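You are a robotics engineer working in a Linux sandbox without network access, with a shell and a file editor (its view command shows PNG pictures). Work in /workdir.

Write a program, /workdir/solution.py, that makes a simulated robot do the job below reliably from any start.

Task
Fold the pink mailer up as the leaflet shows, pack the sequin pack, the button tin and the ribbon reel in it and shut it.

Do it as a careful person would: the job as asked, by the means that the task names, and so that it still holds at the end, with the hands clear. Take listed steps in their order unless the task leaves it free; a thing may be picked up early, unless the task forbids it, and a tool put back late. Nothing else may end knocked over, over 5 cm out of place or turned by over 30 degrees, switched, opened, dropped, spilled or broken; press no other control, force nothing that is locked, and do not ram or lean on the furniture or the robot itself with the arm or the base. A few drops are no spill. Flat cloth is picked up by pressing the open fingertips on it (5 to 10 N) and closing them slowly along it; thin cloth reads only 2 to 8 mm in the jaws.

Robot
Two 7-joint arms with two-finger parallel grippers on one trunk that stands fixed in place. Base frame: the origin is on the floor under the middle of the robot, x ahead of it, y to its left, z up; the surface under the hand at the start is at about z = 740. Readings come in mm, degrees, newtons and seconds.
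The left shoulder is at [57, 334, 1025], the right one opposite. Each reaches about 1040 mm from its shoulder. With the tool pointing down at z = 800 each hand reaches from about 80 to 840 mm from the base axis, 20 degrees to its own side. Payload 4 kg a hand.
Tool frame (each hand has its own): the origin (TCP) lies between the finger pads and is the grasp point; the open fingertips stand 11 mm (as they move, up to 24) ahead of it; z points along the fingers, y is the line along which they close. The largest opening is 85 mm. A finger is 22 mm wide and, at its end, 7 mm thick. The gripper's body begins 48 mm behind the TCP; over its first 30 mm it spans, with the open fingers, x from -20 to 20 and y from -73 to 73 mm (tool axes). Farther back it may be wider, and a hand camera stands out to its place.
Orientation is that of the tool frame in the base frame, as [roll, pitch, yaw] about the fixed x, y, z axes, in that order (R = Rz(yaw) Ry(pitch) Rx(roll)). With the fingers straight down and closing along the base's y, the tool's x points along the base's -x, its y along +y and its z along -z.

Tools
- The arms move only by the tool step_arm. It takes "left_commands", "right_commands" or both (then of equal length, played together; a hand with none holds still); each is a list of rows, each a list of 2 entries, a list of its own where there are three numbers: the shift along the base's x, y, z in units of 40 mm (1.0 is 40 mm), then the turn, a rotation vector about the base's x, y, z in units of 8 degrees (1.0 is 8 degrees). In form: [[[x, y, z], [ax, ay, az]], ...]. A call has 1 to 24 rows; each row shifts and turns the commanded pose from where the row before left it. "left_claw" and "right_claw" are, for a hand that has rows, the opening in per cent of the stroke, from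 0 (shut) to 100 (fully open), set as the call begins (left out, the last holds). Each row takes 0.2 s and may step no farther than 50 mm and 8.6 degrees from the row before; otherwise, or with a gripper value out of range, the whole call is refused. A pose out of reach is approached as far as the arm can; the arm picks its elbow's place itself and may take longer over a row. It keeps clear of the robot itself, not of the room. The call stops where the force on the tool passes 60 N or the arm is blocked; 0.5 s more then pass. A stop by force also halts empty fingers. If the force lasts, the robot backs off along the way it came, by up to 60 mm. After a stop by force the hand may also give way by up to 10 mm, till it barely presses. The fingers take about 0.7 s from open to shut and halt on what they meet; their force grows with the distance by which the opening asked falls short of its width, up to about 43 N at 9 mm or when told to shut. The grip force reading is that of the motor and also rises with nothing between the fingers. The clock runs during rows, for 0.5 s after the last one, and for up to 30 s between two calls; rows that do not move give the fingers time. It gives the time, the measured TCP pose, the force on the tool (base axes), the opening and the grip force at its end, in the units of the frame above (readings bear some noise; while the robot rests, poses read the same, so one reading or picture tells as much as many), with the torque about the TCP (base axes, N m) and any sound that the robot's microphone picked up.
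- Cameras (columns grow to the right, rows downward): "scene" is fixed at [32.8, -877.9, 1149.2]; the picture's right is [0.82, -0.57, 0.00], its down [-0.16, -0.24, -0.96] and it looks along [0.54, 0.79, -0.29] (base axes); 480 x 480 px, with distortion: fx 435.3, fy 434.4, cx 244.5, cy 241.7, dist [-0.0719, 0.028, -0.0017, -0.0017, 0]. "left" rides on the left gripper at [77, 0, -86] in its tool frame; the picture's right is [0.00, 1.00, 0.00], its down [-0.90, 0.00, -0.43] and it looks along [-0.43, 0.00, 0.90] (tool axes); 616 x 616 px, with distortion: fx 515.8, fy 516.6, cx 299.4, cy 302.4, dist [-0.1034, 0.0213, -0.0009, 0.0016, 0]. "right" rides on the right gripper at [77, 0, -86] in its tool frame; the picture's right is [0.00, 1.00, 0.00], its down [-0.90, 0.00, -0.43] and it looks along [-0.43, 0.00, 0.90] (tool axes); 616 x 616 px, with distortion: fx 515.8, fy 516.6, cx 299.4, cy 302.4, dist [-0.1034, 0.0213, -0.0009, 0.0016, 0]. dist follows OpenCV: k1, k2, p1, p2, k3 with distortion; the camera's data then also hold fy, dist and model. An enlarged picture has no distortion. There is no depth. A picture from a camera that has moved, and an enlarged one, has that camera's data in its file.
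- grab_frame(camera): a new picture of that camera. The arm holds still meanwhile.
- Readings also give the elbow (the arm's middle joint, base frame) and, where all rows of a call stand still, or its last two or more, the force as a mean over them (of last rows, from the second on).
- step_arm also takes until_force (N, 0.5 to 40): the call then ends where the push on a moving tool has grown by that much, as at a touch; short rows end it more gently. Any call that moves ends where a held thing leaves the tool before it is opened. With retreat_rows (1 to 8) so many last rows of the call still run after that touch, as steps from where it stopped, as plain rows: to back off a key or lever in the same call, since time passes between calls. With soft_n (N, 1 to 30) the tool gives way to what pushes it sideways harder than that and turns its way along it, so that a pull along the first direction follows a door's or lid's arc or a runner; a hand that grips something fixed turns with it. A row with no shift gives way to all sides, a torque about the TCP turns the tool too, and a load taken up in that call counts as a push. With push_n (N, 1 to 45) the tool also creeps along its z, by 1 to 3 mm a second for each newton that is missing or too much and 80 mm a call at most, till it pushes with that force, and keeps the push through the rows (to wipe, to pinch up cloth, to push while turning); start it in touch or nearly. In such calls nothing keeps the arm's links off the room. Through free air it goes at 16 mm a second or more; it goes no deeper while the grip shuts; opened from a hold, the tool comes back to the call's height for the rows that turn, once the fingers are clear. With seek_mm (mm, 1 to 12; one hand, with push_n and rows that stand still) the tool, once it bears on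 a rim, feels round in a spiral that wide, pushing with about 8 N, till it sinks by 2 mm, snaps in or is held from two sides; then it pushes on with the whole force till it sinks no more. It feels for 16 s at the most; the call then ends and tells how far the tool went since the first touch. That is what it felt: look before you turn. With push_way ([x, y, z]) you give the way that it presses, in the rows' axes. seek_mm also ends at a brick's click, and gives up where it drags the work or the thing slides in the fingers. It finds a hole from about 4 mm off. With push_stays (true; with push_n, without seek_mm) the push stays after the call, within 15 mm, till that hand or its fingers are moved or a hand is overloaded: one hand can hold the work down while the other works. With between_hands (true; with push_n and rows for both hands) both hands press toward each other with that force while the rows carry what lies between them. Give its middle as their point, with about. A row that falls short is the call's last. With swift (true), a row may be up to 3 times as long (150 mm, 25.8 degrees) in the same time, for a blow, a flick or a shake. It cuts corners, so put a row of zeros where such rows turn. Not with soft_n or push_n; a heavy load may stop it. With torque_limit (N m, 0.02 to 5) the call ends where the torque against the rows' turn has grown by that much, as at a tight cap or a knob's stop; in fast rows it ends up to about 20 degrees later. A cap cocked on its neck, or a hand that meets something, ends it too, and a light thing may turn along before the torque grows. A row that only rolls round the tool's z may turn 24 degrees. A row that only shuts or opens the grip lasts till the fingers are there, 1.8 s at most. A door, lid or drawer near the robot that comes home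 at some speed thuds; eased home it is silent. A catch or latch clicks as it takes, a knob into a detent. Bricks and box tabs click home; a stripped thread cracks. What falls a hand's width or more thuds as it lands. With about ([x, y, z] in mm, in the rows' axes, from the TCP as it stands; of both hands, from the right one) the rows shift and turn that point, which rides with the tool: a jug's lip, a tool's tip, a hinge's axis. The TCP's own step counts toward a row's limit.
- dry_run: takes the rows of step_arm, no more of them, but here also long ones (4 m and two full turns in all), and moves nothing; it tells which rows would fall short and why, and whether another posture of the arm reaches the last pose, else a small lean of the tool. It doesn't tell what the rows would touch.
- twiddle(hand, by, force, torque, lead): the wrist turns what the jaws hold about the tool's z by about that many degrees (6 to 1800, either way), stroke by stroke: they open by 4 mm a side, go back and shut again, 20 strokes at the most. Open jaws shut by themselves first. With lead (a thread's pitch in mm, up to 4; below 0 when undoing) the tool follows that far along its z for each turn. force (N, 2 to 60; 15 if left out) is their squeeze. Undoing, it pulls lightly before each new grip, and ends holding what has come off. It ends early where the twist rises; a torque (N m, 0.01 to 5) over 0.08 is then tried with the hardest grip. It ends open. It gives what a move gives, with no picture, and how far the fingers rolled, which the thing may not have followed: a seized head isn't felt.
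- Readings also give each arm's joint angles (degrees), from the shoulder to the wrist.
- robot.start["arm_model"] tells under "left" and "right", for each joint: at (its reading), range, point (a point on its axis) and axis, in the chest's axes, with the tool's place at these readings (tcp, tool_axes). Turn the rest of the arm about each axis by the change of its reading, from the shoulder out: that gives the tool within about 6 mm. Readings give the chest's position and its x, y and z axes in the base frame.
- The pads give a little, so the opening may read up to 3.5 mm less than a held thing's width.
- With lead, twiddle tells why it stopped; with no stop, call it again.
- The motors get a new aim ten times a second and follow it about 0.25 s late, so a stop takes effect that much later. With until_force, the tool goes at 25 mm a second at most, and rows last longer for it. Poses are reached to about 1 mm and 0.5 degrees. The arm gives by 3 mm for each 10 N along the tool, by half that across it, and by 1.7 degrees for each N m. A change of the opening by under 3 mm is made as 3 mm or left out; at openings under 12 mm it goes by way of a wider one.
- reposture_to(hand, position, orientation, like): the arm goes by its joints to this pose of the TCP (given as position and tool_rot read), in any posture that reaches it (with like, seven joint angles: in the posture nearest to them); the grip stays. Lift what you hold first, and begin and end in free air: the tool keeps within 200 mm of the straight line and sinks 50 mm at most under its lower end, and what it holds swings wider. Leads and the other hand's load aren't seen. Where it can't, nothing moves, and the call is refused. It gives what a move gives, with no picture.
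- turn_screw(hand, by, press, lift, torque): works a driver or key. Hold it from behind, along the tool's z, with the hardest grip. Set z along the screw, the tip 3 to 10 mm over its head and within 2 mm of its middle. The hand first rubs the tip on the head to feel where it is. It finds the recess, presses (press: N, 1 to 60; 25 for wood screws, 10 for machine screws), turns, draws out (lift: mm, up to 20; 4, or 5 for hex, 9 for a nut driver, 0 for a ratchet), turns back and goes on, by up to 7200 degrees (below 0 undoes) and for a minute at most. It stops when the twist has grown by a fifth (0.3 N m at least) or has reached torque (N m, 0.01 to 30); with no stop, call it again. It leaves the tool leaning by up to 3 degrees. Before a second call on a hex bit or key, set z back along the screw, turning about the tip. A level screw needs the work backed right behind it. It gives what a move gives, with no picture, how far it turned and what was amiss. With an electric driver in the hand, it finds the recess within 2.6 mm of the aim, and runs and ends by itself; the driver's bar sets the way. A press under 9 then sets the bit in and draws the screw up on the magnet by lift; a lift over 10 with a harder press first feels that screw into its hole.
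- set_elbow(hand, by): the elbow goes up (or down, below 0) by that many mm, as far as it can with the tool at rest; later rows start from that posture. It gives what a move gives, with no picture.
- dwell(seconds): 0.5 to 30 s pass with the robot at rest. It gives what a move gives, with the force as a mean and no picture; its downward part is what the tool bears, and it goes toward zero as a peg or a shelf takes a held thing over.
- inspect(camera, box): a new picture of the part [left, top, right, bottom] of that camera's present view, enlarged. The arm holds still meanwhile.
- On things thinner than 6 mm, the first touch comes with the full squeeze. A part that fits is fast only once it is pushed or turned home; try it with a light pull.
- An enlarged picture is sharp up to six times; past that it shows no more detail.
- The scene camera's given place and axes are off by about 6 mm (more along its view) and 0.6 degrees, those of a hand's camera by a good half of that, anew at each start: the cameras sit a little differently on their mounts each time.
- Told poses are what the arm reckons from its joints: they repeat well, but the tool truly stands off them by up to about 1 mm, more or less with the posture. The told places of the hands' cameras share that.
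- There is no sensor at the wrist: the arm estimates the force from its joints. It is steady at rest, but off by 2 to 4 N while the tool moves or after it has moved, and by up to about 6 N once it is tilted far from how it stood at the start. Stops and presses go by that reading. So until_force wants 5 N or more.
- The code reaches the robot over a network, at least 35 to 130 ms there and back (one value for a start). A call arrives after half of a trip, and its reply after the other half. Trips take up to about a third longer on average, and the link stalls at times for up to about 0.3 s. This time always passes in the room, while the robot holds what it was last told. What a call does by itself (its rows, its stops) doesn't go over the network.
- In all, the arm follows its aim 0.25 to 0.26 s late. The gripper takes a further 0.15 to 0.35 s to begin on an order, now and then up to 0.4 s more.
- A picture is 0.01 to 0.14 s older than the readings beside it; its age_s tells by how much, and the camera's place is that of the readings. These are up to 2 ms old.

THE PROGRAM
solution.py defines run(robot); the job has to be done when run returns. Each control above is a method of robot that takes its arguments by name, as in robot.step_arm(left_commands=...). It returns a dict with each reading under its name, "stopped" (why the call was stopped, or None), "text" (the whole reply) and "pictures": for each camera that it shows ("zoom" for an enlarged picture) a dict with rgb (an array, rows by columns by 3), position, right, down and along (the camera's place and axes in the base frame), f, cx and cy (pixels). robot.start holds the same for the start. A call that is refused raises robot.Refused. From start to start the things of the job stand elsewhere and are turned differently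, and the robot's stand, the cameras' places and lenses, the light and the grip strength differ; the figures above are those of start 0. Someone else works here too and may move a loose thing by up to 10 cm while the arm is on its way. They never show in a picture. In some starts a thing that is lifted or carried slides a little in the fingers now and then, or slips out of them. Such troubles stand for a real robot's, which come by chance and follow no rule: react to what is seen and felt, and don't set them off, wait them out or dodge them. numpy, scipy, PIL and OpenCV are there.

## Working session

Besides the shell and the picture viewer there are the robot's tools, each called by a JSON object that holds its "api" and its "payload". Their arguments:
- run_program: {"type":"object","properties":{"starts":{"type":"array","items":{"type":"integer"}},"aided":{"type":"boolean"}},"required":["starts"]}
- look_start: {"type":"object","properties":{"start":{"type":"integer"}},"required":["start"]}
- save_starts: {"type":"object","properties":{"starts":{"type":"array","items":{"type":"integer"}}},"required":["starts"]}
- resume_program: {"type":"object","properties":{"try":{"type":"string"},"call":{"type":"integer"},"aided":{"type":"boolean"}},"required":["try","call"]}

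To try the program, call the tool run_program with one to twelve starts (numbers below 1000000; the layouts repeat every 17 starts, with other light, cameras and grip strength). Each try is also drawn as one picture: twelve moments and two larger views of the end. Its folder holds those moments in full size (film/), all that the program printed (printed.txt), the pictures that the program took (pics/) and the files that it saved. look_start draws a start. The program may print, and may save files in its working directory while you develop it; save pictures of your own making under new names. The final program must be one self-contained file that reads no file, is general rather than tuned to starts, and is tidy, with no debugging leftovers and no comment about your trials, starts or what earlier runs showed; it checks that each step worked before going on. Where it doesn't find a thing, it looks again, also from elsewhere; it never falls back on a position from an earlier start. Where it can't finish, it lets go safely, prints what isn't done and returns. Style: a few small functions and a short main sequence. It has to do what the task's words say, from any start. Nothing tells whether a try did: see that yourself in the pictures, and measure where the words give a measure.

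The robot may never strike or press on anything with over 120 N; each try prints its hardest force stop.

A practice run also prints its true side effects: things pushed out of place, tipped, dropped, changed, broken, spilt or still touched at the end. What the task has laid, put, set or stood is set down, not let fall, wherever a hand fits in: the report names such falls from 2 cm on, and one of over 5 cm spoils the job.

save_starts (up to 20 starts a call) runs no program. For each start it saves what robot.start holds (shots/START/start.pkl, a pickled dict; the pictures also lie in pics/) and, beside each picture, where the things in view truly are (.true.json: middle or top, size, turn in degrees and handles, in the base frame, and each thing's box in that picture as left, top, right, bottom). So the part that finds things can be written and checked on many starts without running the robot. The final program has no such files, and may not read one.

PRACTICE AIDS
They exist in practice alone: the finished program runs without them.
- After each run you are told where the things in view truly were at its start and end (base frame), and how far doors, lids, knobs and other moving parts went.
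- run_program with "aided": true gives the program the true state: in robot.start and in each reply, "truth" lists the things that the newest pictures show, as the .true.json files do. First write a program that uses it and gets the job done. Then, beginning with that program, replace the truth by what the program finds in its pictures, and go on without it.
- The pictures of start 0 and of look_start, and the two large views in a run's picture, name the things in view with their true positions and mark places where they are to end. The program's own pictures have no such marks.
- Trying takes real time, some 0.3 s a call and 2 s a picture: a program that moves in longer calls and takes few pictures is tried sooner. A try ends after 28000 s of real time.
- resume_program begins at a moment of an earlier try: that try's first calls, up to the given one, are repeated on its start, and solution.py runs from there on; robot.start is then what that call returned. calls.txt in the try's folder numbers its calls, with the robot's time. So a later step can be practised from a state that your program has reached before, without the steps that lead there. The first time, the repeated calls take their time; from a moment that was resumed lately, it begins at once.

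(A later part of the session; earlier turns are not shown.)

```bash
cd /workdir; grep "DROP\|NOW\|FAILED\|STAGE\|SEATED\|GAVE" $(ls -d runs/* | tail -1)/log.txt | cut -c1-120 | head -70
```

```text
STAGE pack ribbon reel after call 0
DROP ribbon reel 20
  NOW put_in 18,-26/18,-26,11 y154 t0
  NOW put_right 22,-27/22,-26,11 y154 t0
SEATED
DROP ribbon reel 100
  NOW put_in 157,-22/157,-21,8 y-151 t180
  NOW shove 168,-28/169,-27,12 y-151 t172
  NOW shove 178,-31/177,-31,9 y-152 t179
  NOW shove 181,-39/182,-38,8 y-152 t180
  NOW put_in 21,-23/21,-23,11 y-107 t180
SEATED
DROP ribbon reel 60
  NOW put_in 50,-24/50,-24,11 y-101 t180
  NOW shove 41,-23/42,-23,11 y-99 t180
  NOW shove 33,-22/34,-22,11 y-99 t180
  NOW shove 29,-22/30,-21,11 y-99 t180
  NOW shove 26,-22/26,-22,11 y-98 t180
  NOW put_right 22,-21/22,-21,11 y-98 t180
SEATED
DROP ribbon reel 80
  NOW put_in 44,-25/45,-24,11 y110 t0
  NOW shove 38,-23/37,-21,11 y110 t0
  NOW shove 31,-22/31,-22,11 y111 t0
  NOW shove 28,-22/28,-21,11 y112 t0
  NOW put_right 22,-23/22,-22,11 y112 t0
SEATED
DROP ribbon reel 140
  NOW put_in 160,-22/160,-21,8 y129 t0
  NOW shove 227,-10/228,-9,8 y132 t0
  NOW put_in 21,-22/21,-21,11 y145 t0
SEATED
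STAGE fold_lid_left after call 471
STAGE shut_lid after call 500
FAILED shut_lid Failed('the tuck panel stands at only 74 degrees')
FAILED shut_lid Failed('the tuck panel stands at only 75 degrees')
FAILED shut_lid Failed('the tuck panel stands at only 74 degrees')
```

```bash
cd /workdir; ls; ls dev keep; cat dev/resume.txt; wc -l src/*; cat dev/build.sh
```

```text
dev
keep
pics
runs
shots
solution.py
src
start0
dev:
a.png
all_scene.png
b.png
build.sh
chk.py
drop.py
ed.py
ends.py
fake.py
geo.py
hooks.py
layouts.png
layouts.py
leaf.py
lib0.py
mounts.pkl
offline.py
plan.py
replay.py
resume.txt
s49.py
sheet.py
sum.sh
swivel.py
t1.py
t2.py
t3.py
t4.py
t5.py
t6.py
t7.py
t8.py
t9.py
util.py
vt1.py
vt10.py
vt11.py
vt12.py
vt13.py
vt2.py
vt3.py
vt4.py
vt5.py
vt6.py
vt7.py
vt8.py
vt9.py

keep:
solution_034.py
G.update(skip='pack ribbon reel',state='/workdir/runs/033_start40/state_pack_ribbon_reel.pkl',drop={'ribbon reel':[20,100,60,80,140]})
  128 src/00_geometry.py
   81 src/10_arms.py
  218 src/20_sight.py
  248 src/25_room.py
  273 src/30_fold.py
  135 src/40_pack.py
  102 src/50_shut.py
   49 src/90_main.py
 1234 total
#!/bin/bash
# build.sh [test-file] : sources + hooks + test; no argument = final program
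cd /workdir; if [ -z "$1" ]; then cat src/[0-9]*.py > solution.py; else cat src/[0-9]*.py dev/hooks.py "$1" > solution.py; fi
```

```bash
cd /workdir; cat src/40_pack.py src/50_shut.py src/90_main.py
```

```text
# ---------------------------------------------------------------- packing

# Where each item is set down in the tray, and how far the hand then leans away from the lid.
BERTHS = {"sequin pack": (0, 30, 18), "button tin": (-22, -19, 8), "ribbon reel": (22, -21, 8)}


def in_tray(box, x, y, z, tilt):
    return box.aim((x, y, z), (0, -np.tan(np.radians(tilt)), 1), FRONT)


def by_tray(box, side):
    return in_tray(box, side * 200, -35, 170, 15)


def leave_tray(arms, bench, side, item):
    """Takes the hand out of the way, and looks where the mailer and the item now lie."""
    rise(arms, side)
    arms.move(side, by_tray(bench.box, side))
    for hand in NAME:
        rest(arms, bench.box, hand)
    look(arms, bench.box, LEFT)
    bench.find(arms, item, [arms.picture(hand) for hand in NAME], CARD)


def lower_in(arms, bench, side, item, *path):
    """Carries an item along a path to its berth and sets it down. False if it slips."""
    box, (x, y, tilt) = bench.box, BERTHS[item]
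    held = carry(arms, side, item, *path, in_tray(box, x, y, 50, tilt), in_tray(box, x, y, 19, tilt))
    if held:
        set_down(arms, side, item, in_tray(box, x, y, 10, tilt))
    else:
        bench.tumbled = item
    return held


def put_in(arms, bench, item):
    """Carries an item low over the table and lifts it over the side wall. True if it has been set down in the tray."""
    box, (x, y, tilt) = bench.box, BERTHS[item]
    side = pick_up(arms, bench, item, tilt)

    def at(x, z):
        return in_tray(box, x, min(y, 16), z, tilt)
    lifted, beside = shift(z=24) @ arms.here(side), at(side * 215, 31)
    done = carry(arms, side, item, lifted, shift(*(lifted - beside)[:3, 3]) @ beside, beside, step=30)
    if done:
        look(arms, box, -side)
        done = lower_in(arms, bench, side, item, at(side * 215, 86), at(x, 86))
    leave_tray(arms, bench, side, item)
    return done


def put_right(arms, bench, item):
    """Takes up an item that has slipped into the tray. True if it has then been set down in its berth."""
    box, x, (_, y, tilt) = bench.box, bench.spot(item)[0], BERTHS[item]
    side = RIGHT if x > 10 else LEFT
    arms.move(side, by_tray(box, side), in_tray(box, x, min(y, 16), 140, tilt), width=ITEMS[item][0] + 10)
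    above = in_tray(box, x, y, 50, tilt)
    arms.move(side, above)
    done = take(arms, side, item, in_tray(box, x, y, 10, tilt)) and carry(arms, side, item, above) and lower_in(arms, bench, side, item)
    leave_tray(arms, bench, side, item)
    return done


def pin_wall(arms, box, side):
    """Presses on the outer edge of a side wall, out of the way of the lid. The edge lies between the fingertips."""
    def at(x, z):
        return box.aim((side * x, -10, z), leaning(side, 42), FRONT)
    arms.move(side, at(150, 140), at(101, 72), width=6.5)
    arms.move(side, at(97, 67), at(92, 49), step=5)


def shove(arms, bench, item, start, end, width=0):
    """Pushes an item with the fingertips along the floor. If they come down on it, they drag it while the other hand holds the tray."""
    def at(spot, z):
        return in_tray(bench.box, *spot, z, np.interp(spot[1], (-30, 30), (2, 18)))
    side = RIGHT if start[0] > 0 else LEFT
    arms.move(side, by_tray(bench.box, side), at(start, 140), width=width)
    arms.move(side, at(start, 42))
    if arms.move(side, at(start, 9), step=12, until_force=8):
        arms.move(side, at(end, 9), at(end + 8 * unit(np.subtract(start, end)), 11), step=10, until_force=12)
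    else:
        top = arms.here(side)[2, 3] - TABLE_Z
        pin_wall(arms, bench.box, -side)
        arms.move(side, at(start, top - 3), at(end, top - 3), step=8)
    leave_tray(arms, bench, side, item)


def stow(arms, bench, item):
    """Makes room for the next item. The pack is pushed back, the tin aside: the hand can't get so near a wall while it holds them."""
    x, y = bench.spot(item)
    if item == "sequin pack":
        x = np.clip(x, -33, 33)
        shove(arms, bench, item, (x, max(y - 48, -34)), (x, 4), 30)
    if item == "button tin":
        y = np.clip(y, -30, 20)
        shove(arms, bench, item, (x + 43, y), (-20, y))


def brush_in(arms, bench, item):
    """Sweeps over the top of a side wall, so that an item that rests or stands on end there tips into the tray."""
    x, y = bench.spot(item)
    side, y = RIGHT if x > 0 else LEFT, np.clip(y, -30, 16)
    arms.move(side, by_tray(bench.box, side), in_tray(bench.box, side * 155, y, 70, 12), width=0)
    arms.move(side, in_tray(bench.box, side * 25, y, 70, 12), step=10, until_force=8)
    leave_tray(arms, bench, side, item)


def work_loose(arms, bench, item):
    """Drags an item that lies in or at the tray to where the fingers fit round it: to its berth, or away from the wall."""
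    if not bench.is_packed(item) and np.all(np.abs(bench.spot(item)) < (117, 60)):
        brush_in(arms, bench, item)
    if bench.is_packed(item) and item == "sequin pack":
        stow(arms, bench, item)
    for _ in range(4):
        spot = bench.spot(item)
        if bench.is_packed(item):
            start, way = np.clip(spot, (-50, -40), (50, 30)), BERTHS[item][:2] - spot
        else:
            require(np.any(np.abs(spot) > (117, 78)), f"the {item} is caught at the tray's wall")
            start, way = spot + 10 * unit(spot), spot / min(max(np.abs(spot) / (185, 105)), 1) - spot
        if np.all(np.abs(way) < (6, 8)):
            return
        shove(arms, bench, item, start, start + way)


def pack(arms, bench, item):
    for _ in range(3):
        work_loose(arms, bench, item)
        if (put_right if bench.is_packed(item) else put_in)(arms, bench, item):
            break
    require(bench.is_packed(item), f"the {item} isn't in the tray")
    stow(arms, bench, item)
    require(bench.is_packed(item), f"the {item} isn't in the tray")


# ---------------------------------------------------------------- shutting

def clamp_wall(arms, box, side):
    """Pinches a side wall and holds the tray down by it."""
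    def at(z):
        return box.aim((side * 95, -15, z), (0, -0.1, 1), FRONT)
    arms.move(side, at(130), at(85), width=32)
    arms.move(side, at(45), step=20)
    require(7.5 < arms.grip(side, 0) < 13, "the side wall isn't between the fingers")
    arms.move(side, at(39), step=6)


def fold_wing(arms, box, side):
    """Sweeps a wing of the lid in. It is pushed low down, where the push does not tip the lid."""
    wing = f"{NAME[side]} wing"

    def at(angle):
        back = leaning(side, 58, np.interp(angle, (50, 150), (-0.05, -0.3)))
        return against(box, wing, {wing: angle}, (side * 120, 160), back, UP)
    arc = [at(angle) for angle in (-25, 0, 25, 50, 75, 100, 125, 150)]
    arms.move(side, arc[0] @ shift(z=-60), width=0)
    arms.move(side, *arc, step=14)
    arms.wait(5)
    arms.move(side, at(125), at(100), at(70), step=14)
    arms.move(side, arms.here(side) @ shift(z=-70))
    box.angles[wing] = 84


def crease_tuck(arms, box, side):
    """Takes the tuck flap by its end and bends it forward."""
    def at(angle):
        return box.panel("tuck", {"tuck": angle}) @ aim((side * 62, 266, CARD / 2), (side, 0.45, 0), np.array([0, -1.0, 0]))
    away = shift(z=-70)
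    start = at(box.angles["tuck"])
    arms.move(side, at(90) @ away @ away, start @ away @ away, start @ away, width=40)
    arms.move(side, start, step=20)
    require(1.5 < arms.grip(side, 0) < 6, "the tuck flap isn't between the fingers")
    arms.move(side, *map(at, np.linspace(box.angles["tuck"], 105, 5)[1:]))
    box.angles["tuck"] = 55
    arms.wait(1)
    arms.move(side, at(80), at(55))
    arms.grip(side, 30)
    arms.move(side, at(55) @ away, at(55) @ away @ away, at(90) @ away @ away)


def over_lid(box, side, name, y, changed, tilt, width):
    """The open hand over the lid's fold, one fingertip on the lid or on the tuck flap, near the hand that holds the tray."""
    pose = box.aim((0, 0, 0), (0, -np.tan(np.radians(tilt)), 1), np.array([-side, 0, 0.0]))
    pose[:3, 3] = apply(box.panel(name, changed), (-side * 10, y, 0))
    return pose @ shift(y=side * width / 2 * (-1 if name == "lid" else 1))


def lower_lid(arms, box, side):
    """One finger holds the tuck flap folded, the other leads the lid down and presses it home."""
    def caged(lid, tuck):
        return over_lid(box, side, "tuck", 266, {"lid": lid, "tuck": tuck}, max(lid - 35, 0), 37)

    def pressing(lid, tilt):
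        return over_lid(box, side, "lid", 206, {"lid": lid}, tilt, 85)
    start = box.angles["lid"]
    if start < 66:
        above = caged(start, 45) @ shift(z=-25)
        arms.move(side, above @ shift(x=-110), above, width=37)
        arms.move(side, *[caged(start, tuck) for tuck in (50, 70, 90, 112)], step=10)
        box.angles.update(lid=60, tuck=90)
        arms.move(side, *[caged(lid, 114) for lid in np.linspace(start, 60, 7)[1:]], step=12)
        arms.move(side, caged(66, 112), caged(72, 106), step=6)
    else:
        arms.move(side, shift(z=70) @ pressing(72, 15))
    arms.move(side, pressing(72, 15), width=85, least=3)
    arms.move(side, pressing(80, 0), pressing(93, 0), step=6)


def fold_lid_left(arms, box):
    """Folds the tuck flap and the left wing, while the right hand holds the tray."""
    clamp_wall(arms, box, RIGHT)
    see_in_place(arms, box, LEFT, "tuck")
    if box.angles["tuck"] < 40:
        crease_tuck(arms, box, LEFT)
        verify(arms, box, LEFT, {"tuck": 40})
    fold_wing(arms, box, LEFT)
    verify(arms, box, LEFT, {"left wing": 72})
    arms.grip(RIGHT, 32)
    rest(arms, box, RIGHT, 90)


def shut_lid(arms, box):
    """Folds the right wing and lowers the lid, while the left hand holds the tray."""
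    look(arms, box, RIGHT, "lid", "tuck")
    pin_wall(arms, box, LEFT)
    see_in_place(arms, box, RIGHT)
    if box.angles["right wing"] < 72:
        fold_wing(arms, box, RIGHT)
        verify(arms, box, RIGHT, {"right wing": 72})
    lower_lid(arms, box, RIGHT)
    box.angles.update(lid=90, tuck=90)
    arms.wait(3)
    unpin(arms, box, RIGHT)
    unpin(arms, box, LEFT)
    verify(arms, box, LEFT, {"lid": 85, "tuck": 78})


# ---------------------------------------------------------------- the job

def let_go(arms):
    """Opens both hands and draws them up out of the work, the one that presses harder last."""
    for side in sorted(NAME, key=lambda side: arms.read(side, "force")[2]):
        if arms.tips(side)[2, 3] < TABLE_Z + 225:
            arms.grip(side, min(arms.opening(side) + 25, 85))
            arms.move(side, shift(z=20) @ arms.here(side) @ shift(z=-110))


def insist(arms, box, step):
    """Tries a step, and again from the hands' resting places if it fails. Returns the last trouble, or None."""
    trouble = None
    for _ in range(5):
        try:
            if trouble:
                let_go(arms)
                for side in NAME:
                    rest(arms, box, side)
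            return step()
        except (Failed, arms.robot.Refused) as failure:
            trouble = failure
    return trouble


def run(robot):
    arms, bench = Arms(robot), Bench()
    box = bench.box
    steps = {
        "find the mailer and the three things": partial(bench.survey, arms),
        "lay the blank ready and raise the front wall": partial(begin_folding, arms, bench),
        "raise the back wall": partial(raise_back, arms, box),
        **{f"fold the {NAME[side]} ears": partial(fold_ears, arms, box, side) for side in NAME},
        **{f"{verb} the {NAME[side]} wall": partial(step, arms, box, side)
           for side in (RIGHT, LEFT) for verb, step in (("raise", raise_side), ("lock", close_side))},
        **{f"pack the {item}": partial(pack, arms, bench, item) for item in ITEMS},
        "fold the tuck flap and the left wing": partial(fold_lid_left, arms, box),
        "shut the lid": partial(shut_lid, arms, box),
    }
    for done, step in enumerate(steps.values()):
        trouble = insist(arms, box, step)
        if trouble:
            with suppress(Failed, robot.Refused):
                let_go(arms)
            print(f"Stopped, because {trouble}. Not done: {', '.join(list(steps)[done:])}.")
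            return
    print("The mailer is folded, packed and shut.")
```

```bash
cd /workdir; cat src/00_geometry.py src/10_arms.py src/20_sight.py
```

```text
"""Fold the pink mailer, pack the three things in it and shut it.

Lengths are in mm, angles in degrees, poses are 4 x 4 matrices. The mailer's own frame lies on the
table under the middle of its floor, with x to the right and y toward the lid. A side is -1 (left)
or +1 (right) and also names the hand on that side.
"""
from contextlib import suppress
from functools import partial
from itertools import product, takewhile

import cv2
import numpy as np
from scipy import ndimage
from scipy.optimize import least_squares
from scipy.spatial.transform import Rotation

LEFT, RIGHT = -1, 1
NAME = {LEFT: "left", RIGHT: "right"}
TABLE_Z = 740.0
CARD = 3.0
FRONT, UP = np.array([0, -1.0, 0]), np.array([0, 0, 1.0])


class Failed(Exception):
    """A step did not work."""


def require(fact, trouble):
    if not fact:
        raise Failed(trouble)


# ---------------------------------------------------------------- geometry

def unit(v):
    return np.asarray(v, float) / np.linalg.norm(v)


def shift(x=0.0, y=0.0, z=0.0):
    pose = np.eye(4)
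    pose[:3, 3] = x, y, z
    return pose


def turn(x=0.0, y=0.0, z=0.0):
    pose = np.eye(4)
    pose[:3, :3] = Rotation.from_rotvec([x, y, z], degrees=True).as_matrix()
    return pose


def apply(pose, points):
    return np.asarray(points, float) @ pose[:3, :3].T + pose[:3, 3]


def aim(tips, back, camera):
    """Pose of a hand from its fingertips, the way to its wrist and the way to its camera."""
    z = -unit(back)
    x = unit(camera - z * (z @ camera))
    pose = shift(*tips)
    pose[:3, :3] = np.column_stack([x, np.cross(z, x), z])
    return pose


def leaning(side, angle, y=0.0):
    """The way to the wrist of a hand that leans to its own side."""
    return side * np.sin(np.radians(angle)), y, np.cos(np.radians(angle))


def tip_reach(width):
    """How far the fingertips stand ahead of the TCP at this opening."""
    return np.sqrt(57.5 ** 2 - (width / 2 - 5.7) ** 2) - 33


# ---------------------------------------------------------------- the mailer

def make_panels():
    """name: (parent, point on the hinge, hinge axis, outline), all as the blank lies flat."""
    def mirrored(half):
        return half + [(-x, y) for x, y in half[::-1]]

    ear = [(95, 61.5), (145, 61.5), (149.5, 66), (149.5, 105), (125, 118.5), (95, 120)]
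    wing = [(87, 124.5), (96, 125.5), (105, 130), (113, 136), (122, 145), (132, 158), (141, 173), (141, 211), (87, 230.5)]
    panels = {
        "floor": (None, (0, 0), (1, 0), mirrored([(98.2, -59), (98.2, 59)])),
        "front": ("floor", (0, -59), (-1, 0), mirrored([(95, -121), (95, -59)])),
        "back": ("floor", (0, 59), (1, 0), mirrored([(95, 59), (95, 122)])),
        "lid": ("back", (0, 122), (1, 0), mirrored([(87, 122), (87, 236.3)])),
        "tuck": ("lid", (0, 236.3), (1, 0), mirrored([(82, 236.3), (82, 275), (77, 287), (64, 293.5)])),
    }
    for side, name in NAME.items():
        for part, parent, hinge, outline in (
                ("outer", "floor", 98.2, [(98.2, -60.3), (161.4, -60.3), (161.4, 60.3), (98.2, 60.3)]),
                ("top", f"{name} outer", 161.4, [(161.4, -56.5), (168.2, -56.5), (168.2, 56.5), (161.4, 56.5)]),
                ("inner", f"{name} top", 168.2, [(168.2, -56.5), (228.5, -53), (228.5, 53), (168.2, 56.5)]),
                ("front ear", "front", 95, [(x, -y) for x, y in ear[::-1]]),
                ("back ear", "back", 95, ear),
                ("wing", "lid", 87, wing)):
            panels[f"{name} {part}"] = parent, (side * hinge, 0), (0, -side), [(side * x, y) for x, y in outline[::side]]
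    return panels


PANELS = make_panels()


class Mailer:
    """Where the mailer lies, and how far each of its creases is folded."""

    def __init__(self, x, y, yaw):
        self.place = np.array([x, y, yaw], float)
        self.angles = dict.fromkeys(PANELS, 0.0)

    @property
    def pose(self):
        return shift(*self.place[:2], TABLE_Z) @ turn(z=self.place[2])

    def panel(self, name, changed=None):
        """Takes a panel from the flat blank to the base frame, with some angles changed if given."""
        parent, (x, y), axis, _ = PANELS[name]
        if parent is None:
            return self.pose
        angle = (changed or {}).get(name, self.angles[name])
        fold = shift(x, y, CARD / 2) @ turn(*np.multiply(axis, angle)) @ shift(-x, -y, -CARD / 2)
        return self.panel(parent, changed) @ fold

    def aim(self, tips, back, camera):
        return self.pose @ aim(tips, back, camera)


# ---------------------------------------------------------------- the arms

class Arms:
    """Moves the hands. A hand's pose has the tool's axes and lies between the two fingertips."""

    def __init__(self, robot):
        self.robot = robot
        self.reading = robot.start
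        self.goal = {side: self.tcp(side) for side in NAME}
        self.width = {side: self.opening(side) for side in NAME}
        self.mounts = {side: np.zeros(6) for side in NAME}
        self.clicks = 0

    def call(self, control, **arguments):
        self.reading = control(**arguments)
        self.clicks += "".join(line for line in self.reading["text"].splitlines() if "heard" in line).count("click")

    def picture(self, side):
        return Picture(self.robot.grab_frame(camera=NAME[side])["pictures"][NAME[side]], self.mounts[side])

    def read(self, side, what):
        return self.reading[f"{NAME[side]}_{what}"]

    def opening(self, side):
        return float(np.clip(self.read(side, "gripper_width"), 0, 85))

    def tcp(self, side):
        pose = shift(*self.read(side, "position"))
        pose[:3, :3] = Rotation.from_euler("xyz", self.read(side, "tool_rot"), degrees=True).as_matrix()
        return pose

    def tips(self, side):
        return self.tcp(side) @ shift(z=tip_reach(self.opening(side)))

    def move(self, side, *path, width=None, **options):
        return self.move_both({side: path}, {} if width is None else {side: width}, **options)

    def move_both(self, paths, widths=None, step=45.0, least=1, **options):
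        """Leads the hands through their poses, `step` mm a row at most. True if nothing stopped them."""
        self.width.update(widths or {})
        rows = {side: [] for side in paths}
        for k in range(max(map(len, paths.values()))):
            legs = {}
            for side, path in paths.items():
                old, new = self.goal[side], path[min(k, len(path) - 1)] @ shift(z=-tip_reach(self.width[side]))
                legs[side] = (new[:3, 3] - old[:3, 3], Rotation.from_matrix(new[:3, :3] @ old[:3, :3].T).as_rotvec(degrees=True))
                self.goal[side] = new
            count = int(np.ceil(max(max(np.linalg.norm(way) / step, np.linalg.norm(angle) / 8.4, least)
                                    for way, angle in legs.values())))
            for side, (way, angle) in legs.items():
                rows[side] += [[list(way / count / 40), list(angle / count / 8)]] * count
        options.update({f"{NAME[side]}_claw": width / 0.85 for side, width in (widths or {}).items()})
        for first in range(0, max(map(len, rows.values())), 24):
            commands = {f"{NAME[side]}_commands": rows[side][first:first + 24] for side in rows}
            self.call(self.robot.step_arm, **commands, **options)
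            stop = self.reading["stopped"]
            if stop or "out of reach" in self.reading["text"]:
                self.goal.update({side: self.tcp(side) for side in (NAME if stop else paths)})
                require(not stop or "was asked" in stop or "left the tool" in stop, "a hand has run into something")
                return False
        return True

    def here(self, side):
        """The pose that the hand was last sent to."""
        return self.goal[side] @ shift(z=tip_reach(self.width[side]))

    def grip(self, side, width):
        self.move(side, self.here(side), width=width, least=4)
        return self.opening(side)

    def settle(self, side, joints):
        """Keeps the hand where it is, but brings the arm's joints back near these angles."""
        if np.abs(np.subtract(self.read(side, "joint angles"), joints)).max() > 12:
            goal = self.goal[side]
            self.call(self.robot.reposture_to, hand=NAME[side], position=list(goal[:3, 3]), like=list(joints),
                      orientation=list(Rotation.from_matrix(goal[:3, :3]).as_euler("xyz", degrees=True)))

    def wait(self, seconds):
        self.call(self.robot.dwell, seconds=seconds)




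# ---------------------------------------------------------------- seeing

# Ranges of hue (0 is red, -90 yellow, 90 blue), saturation and log(brightness), all against the grey of the table.
COLOURS = {
    "table": ((-120, 0, -0.8), (240, 0.12, 0.42)),
    "fingers": ((-120, 0, -9), (240, 9, -0.75)),
    "mailer": ((-30, 0.19, -0.75), (30, 1.2, 3)),
    "sequin pack": ((-100, 0.3, -1.2), (-64, 9, 3)),
    "button tin": ((140, 0.09, -1.6), (215, 9, 3)),
    "ribbon reel": ((40, 0.4, -1.2), (90, 9, 3)),
    "underside": ((-120, 0, 0), (240, 0.19, 3)),
}
SHOWN = 616
ROUND = np.array([(np.cos(angle), np.sin(angle)) for angle in np.radians(range(0, 360, 10))])
# For each item, its width between the fingers and points round its top.
ITEMS = {
    "sequin pack": (75, np.array([(x, y, 16) for x in (-37.5, 37.5) for y in (-20, 20)])),
    "button tin": (51, np.array([(x, y, 17) for x, y in 25.5 * ROUND])),
    "ribbon reel": (52, np.array([(x, y, 17) for x, y in 23.3 * ROUND])),
}
CELL = 5
GRID = np.dstack([*np.mgrid[150:1000:CELL, -750:750:CELL], np.full((170, 300), TABLE_Z)])


def closed(mask, size=7):
    return cv2.morphologyEx(mask, cv2.MORPH_CLOSE, cv2.getStructuringElement(cv2.MORPH_ELLIPSE, (size, size)))


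def signed_distance(mask):
    """Pixels from the edge of a mask, below zero inside it."""
    inside, outside = (cv2.distanceTransform(np.uint8(m), cv2.DIST_L2, cv2.DIST_MASK_PRECISE) for m in (mask > 0, mask == 0))
    return np.where(mask, 0.5 - inside, outside - 0.5)


def sample(image, pixels, beyond=0.0):
    return ndimage.map_coordinates(image, np.moveaxis(pixels, -1, 0)[::-1], order=1, cval=beyond, output=float)


class Picture:
    """A picture of a hand's camera, freed of distortion and sorted by colour."""

    def __init__(self, data, mount):
        self.lens = np.array([[data["f"], 0, data["cx"]], [0, data["fy"], data["cy"]], [0, 0, 1]])
        self.told = shift(*data["position"])
        self.told[:3, :3] = np.column_stack([data["right"], data["down"], data["along"]])
        self.mount = mount
        rgb = cv2.undistort(np.float32(data["rgb"]), self.lens, np.array(data["dist"], float))
        red, green, blue = cv2.split(np.log(cv2.GaussianBlur(rgb, (0, 0), 1) + 4))
        tint = np.dstack([red - green, blue - green, np.maximum(red, np.maximum(green, blue))])
        grey = (np.abs(tint[..., 0] - 0.05) < 0.16) & (np.abs(tint[..., 1] + 0.08) < 0.16) & (tint[..., 2] > 3.8)
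        tint -= np.median(tint[grey], axis=0) if grey.any() else (0.05, -0.08, 4.6)
        saturation, hue = cv2.cartToPolar(*cv2.split(tint)[:2], angleInDegrees=True)
        colour = np.dstack([(hue + 120) % 360 - 120, saturation, tint[..., 2]])
        self.masks = {name: cv2.inRange(colour, *span) // 255 for name, span in COLOURS.items()}
        for plain in ("table", "underside"):
            self.masks[plain] &= cv2.morphologyEx(tint[..., 2], cv2.MORPH_GRADIENT, np.ones((5, 5))) < 0.13
        self.masks["mailer"] = closed(cv2.medianBlur(self.masks["mailer"], 3))
        self.from_pink = signed_distance(self.masks["mailer"])
        self.votes = np.where(self.masks["mailer"], 1, self.masks["fingers"] - 1.0)

    @property
    def camera(self):
        return self.told @ shift(*self.mount[:3]) @ turn(*self.mount[3:])

    def project(self, points):
        camera = self.camera
        seen = (points - camera[:3, 3]) @ camera[:3, :3] @ self.lens.T
        return seen[..., :2] / np.maximum(seen[..., 2:], 1)


def spread(corners, spacing):
    """Points along a closed outline."""
    return np.vstack([np.linspace(a, b, int(np.hypot(*np.subtract(a, b)) / spacing) + 2)[1:]
                      for a, b in zip(corners, np.roll(corners, -1, axis=0))])


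def faces(box, picture):
    """Takes each panel's face that the camera sees from the plane of the blank to the base frame."""
    eye, poses = picture.camera[:3, 3], {name: box.panel(name) for name in PANELS}
    return {name: pose @ shift(z=CARD * ((eye - pose[:3, 3]) @ pose[:3, 2] > CARD / 2)) for name, pose in poses.items()}


def flat(points):
    return np.column_stack([points, np.zeros(len(points))])


def silhouette(box, picture):
    mask = np.zeros_like(picture.masks["mailer"])
    for name, face in faces(box, picture).items():
        corners = picture.project(apply(face, flat(PANELS[name][3])))
        cv2.fillConvexPoly(mask, np.int32(16 * corners), 1, shift=4)
    return closed(mask)


def contour(box, picture):
    """For each panel, the points of its edges that should lie on the pink outline in this picture."""
    depth = -signed_distance(silhouette(box, picture))
    unhidden = 1.0 - cv2.dilate(cv2.medianBlur(picture.masks["fingers"], 9), np.ones((9, 9)))
    points = {}
    for name, face in faces(box, picture).items():
        edge = flat(spread(PANELS[name][3], 5))
        pixels = picture.project(apply(face, edge))
        edge = edge[(sample(depth, pixels, 9) < 1.5) & (sample(unhidden, pixels) > 0.5) & (np.abs(pixels - SHOWN / 2).max(1) < SHOWN / 2 - 10)]
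        points[name] = apply(np.linalg.inv(box.panel(name)) @ face, edge)
    return points


def fit_mailer(box, pictures, free=(), mounts=()):
    """Fits the mailer's place, some of its angles and, if given, the cameras' mounts to the pink outlines.

    Returns the share of the outlines that then lies where it should.
    """
    start = np.concatenate([box.place, [box.angles[name] for name in free], *mounts])
    doubt = np.concatenate([(20, 20, 10), [4] * len(free), *[(2, 2, 3, 0.2, 0.2, 0.2)] * len(mounts)])

    def misses(values):
        box.place[:], angles, *parts = np.split(values, [3, *range(3 + len(free), len(values), 6)])
        box.angles.update(zip(free, angles))
        for mount, part in zip(mounts, parts):
            mount[:] = part
        poses = {name: box.panel(name) for name in PANELS}
        return np.concatenate([sample(picture.from_pink, picture.project(np.vstack([apply(poses[n], p) for n, p in points.items()])), 50)
                               for picture, points in zip(pictures, contours)])

    def cost(change):
        return np.append(scale * np.arctan(misses(start + change) / scale), change / doubt)
    change = 0 * start
    for scale in (10, 4, 1.5):
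        contours = [contour(box, picture) for picture in pictures]
        change = least_squares(cost, change, x_scale=doubt, max_nfev=15).x
        left = np.abs(misses(start + change))
    return np.sum(left < 2.5) / max(len(left), 60)


def search_mailer(box, pictures, reach, swing):
    """Tries places all round the present one, first in long steps, and keeps that which puts most of the card on pink."""
    blank = np.mgrid[-220.0:221:22, -110:290:22].reshape(2, -1).T
    points = np.vstack([apply(np.linalg.inv(box.pose) @ box.panel(name), (*point, 0)) for name, (*_, outline) in PANELS.items()
                        for point in blank if cv2.pointPolygonTest(np.float32(outline), point, False) > 0])

    def ranked(place, reach, swing, step):
        spots, best = place[:2] + np.mgrid[-reach:reach + 1:step, -reach:reach + 1:step].reshape(2, -1).T, []
        for yaw in place[2] + np.arange(-swing, swing + 1, step * 0.4):
            placed = apply(standing(0, 0, yaw), points) + flat(spots)[:, None]
            score = np.clip(sum(sample(picture.votes, picture.project(placed)) for picture in pictures), -1, 1).sum(1)
            best.append((score.max(), *spots[score.argmax()], yaw))
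        return sorted(best, reverse=True)
    box.place[:] = max(ranked(rough[1:], 20, 8, 5)[0] for rough in ranked(box.place, reach, swing, 20)[:6])[1:]


def scan_crease(box, picture, name):
    """Tries all angles of a crease, and keeps that which covers the pink best. Where many do, the expected one wins."""
    expected, scores = box.angles[name], {}
    for box.angles[name] in (expected, *range(-10, 121, 5)):
        scores[box.angles[name]] = np.sum(picture.votes * silhouette(box, picture)) - 15 * abs(box.angles[name] - expected)
    box.angles[name] = max(scores, key=scores.get)


def look(arms, box, side, *creases):
    """Finds the mailer again with the camera of a resting hand, and measures these creases."""
    free = list(dict.fromkeys([*creases, *(name for name in ("front", "back") if box.angles[name] > 45)]))
    for height in (0, 120, 220):
        if height:
            arms.move(side, shift(z=height) @ resting(box, side))
        picture, before = arms.picture(side), (box.place.copy(), dict(box.angles))
        for searching in (False, True):
            if searching:
                search_mailer(box, [picture], 140, 48)
            fit_mailer(box, [picture])
            for name in creases:
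                scan_crease(box, picture, name)
            if fit_mailer(box, [picture], free) > 0.65:
                return
            box.place[:], box.angles = before[0], dict(before[1])
    raise Failed("the mailer can't be made out")


def standing(x, y, yaw=0.0):
    return shift(x, y, TABLE_Z) @ turn(z=yaw)


def find_item(item, colour, pictures, raised=0.0):
    """The place (x, y, yaw) at which the item best fills a patch of this colour, or None.

    The patch shows the item's top and as much of its sides as is not in shade.
    """
    found, top = [], ITEMS[item][1]
    for picture in pictures:
        camera = picture.camera
        for patch in cv2.findContours(closed(picture.masks[colour], 3), cv2.RETR_LIST, cv2.CHAIN_APPROX_SIMPLE)[0]:
            ray = camera[:3, :3] @ np.linalg.solve(picture.lens, (*patch.mean(axis=(0, 1)), 1))
            if -cv2.contourArea(patch, oriented=True) < 500 or ray[2] > -0.3:
                continue
            depth = (TABLE_Z - camera[2, 3]) / ray[2]

            def misses(guess):
                body = np.vstack([top, top * (1, 1, np.clip(guess[3] / 10, 0, 1))])
                pixels = picture.project(apply(standing(*guess[:3]) @ shift(z=raised), body))
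                return ((pixels @ ROUND.T).max(0) - (patch[:, 0] @ ROUND.T).max(0)) * depth / picture.lens[0, 0]
            for yaw in (0, 60, 120):
                fit = least_squares(misses, (*(camera[:2, 3] + depth * ray[:2]), yaw, 5), loss="soft_l1", max_nfev=30)
                found.append((np.abs(fit.fun).mean(), *fit.x[:3]))
    return np.array(min(found)[1:]) if found and min(found)[0] < 3 else None


def map_table(box, places, pictures):
    """For each cell of the grid, how far it lies from the table's edges and from things that are not part of the job."""
    bare = np.zeros(GRID.shape[:2], bool)
    for picture in pictures:
        ours = silhouette(box, picture)
        for item, place in places.items():
            body = np.vstack([ITEMS[item][1], ITEMS[item][1] * (1, 1, 0)])
            cv2.fillConvexPoly(ours, cv2.convexHull(np.int32(picture.project(apply(standing(*place), body)))), 1)
        plain = cv2.erode(picture.masks["table"] | cv2.dilate(ours, np.ones((33, 33))), np.ones((5, 5)))
        bare |= ndimage.binary_opening(sample(plain, picture.project(GRID)) > 0.5, np.ones((11, 11)))
    return -signed_distance(ndimage.binary_fill_holes(bare)) * CELL
```

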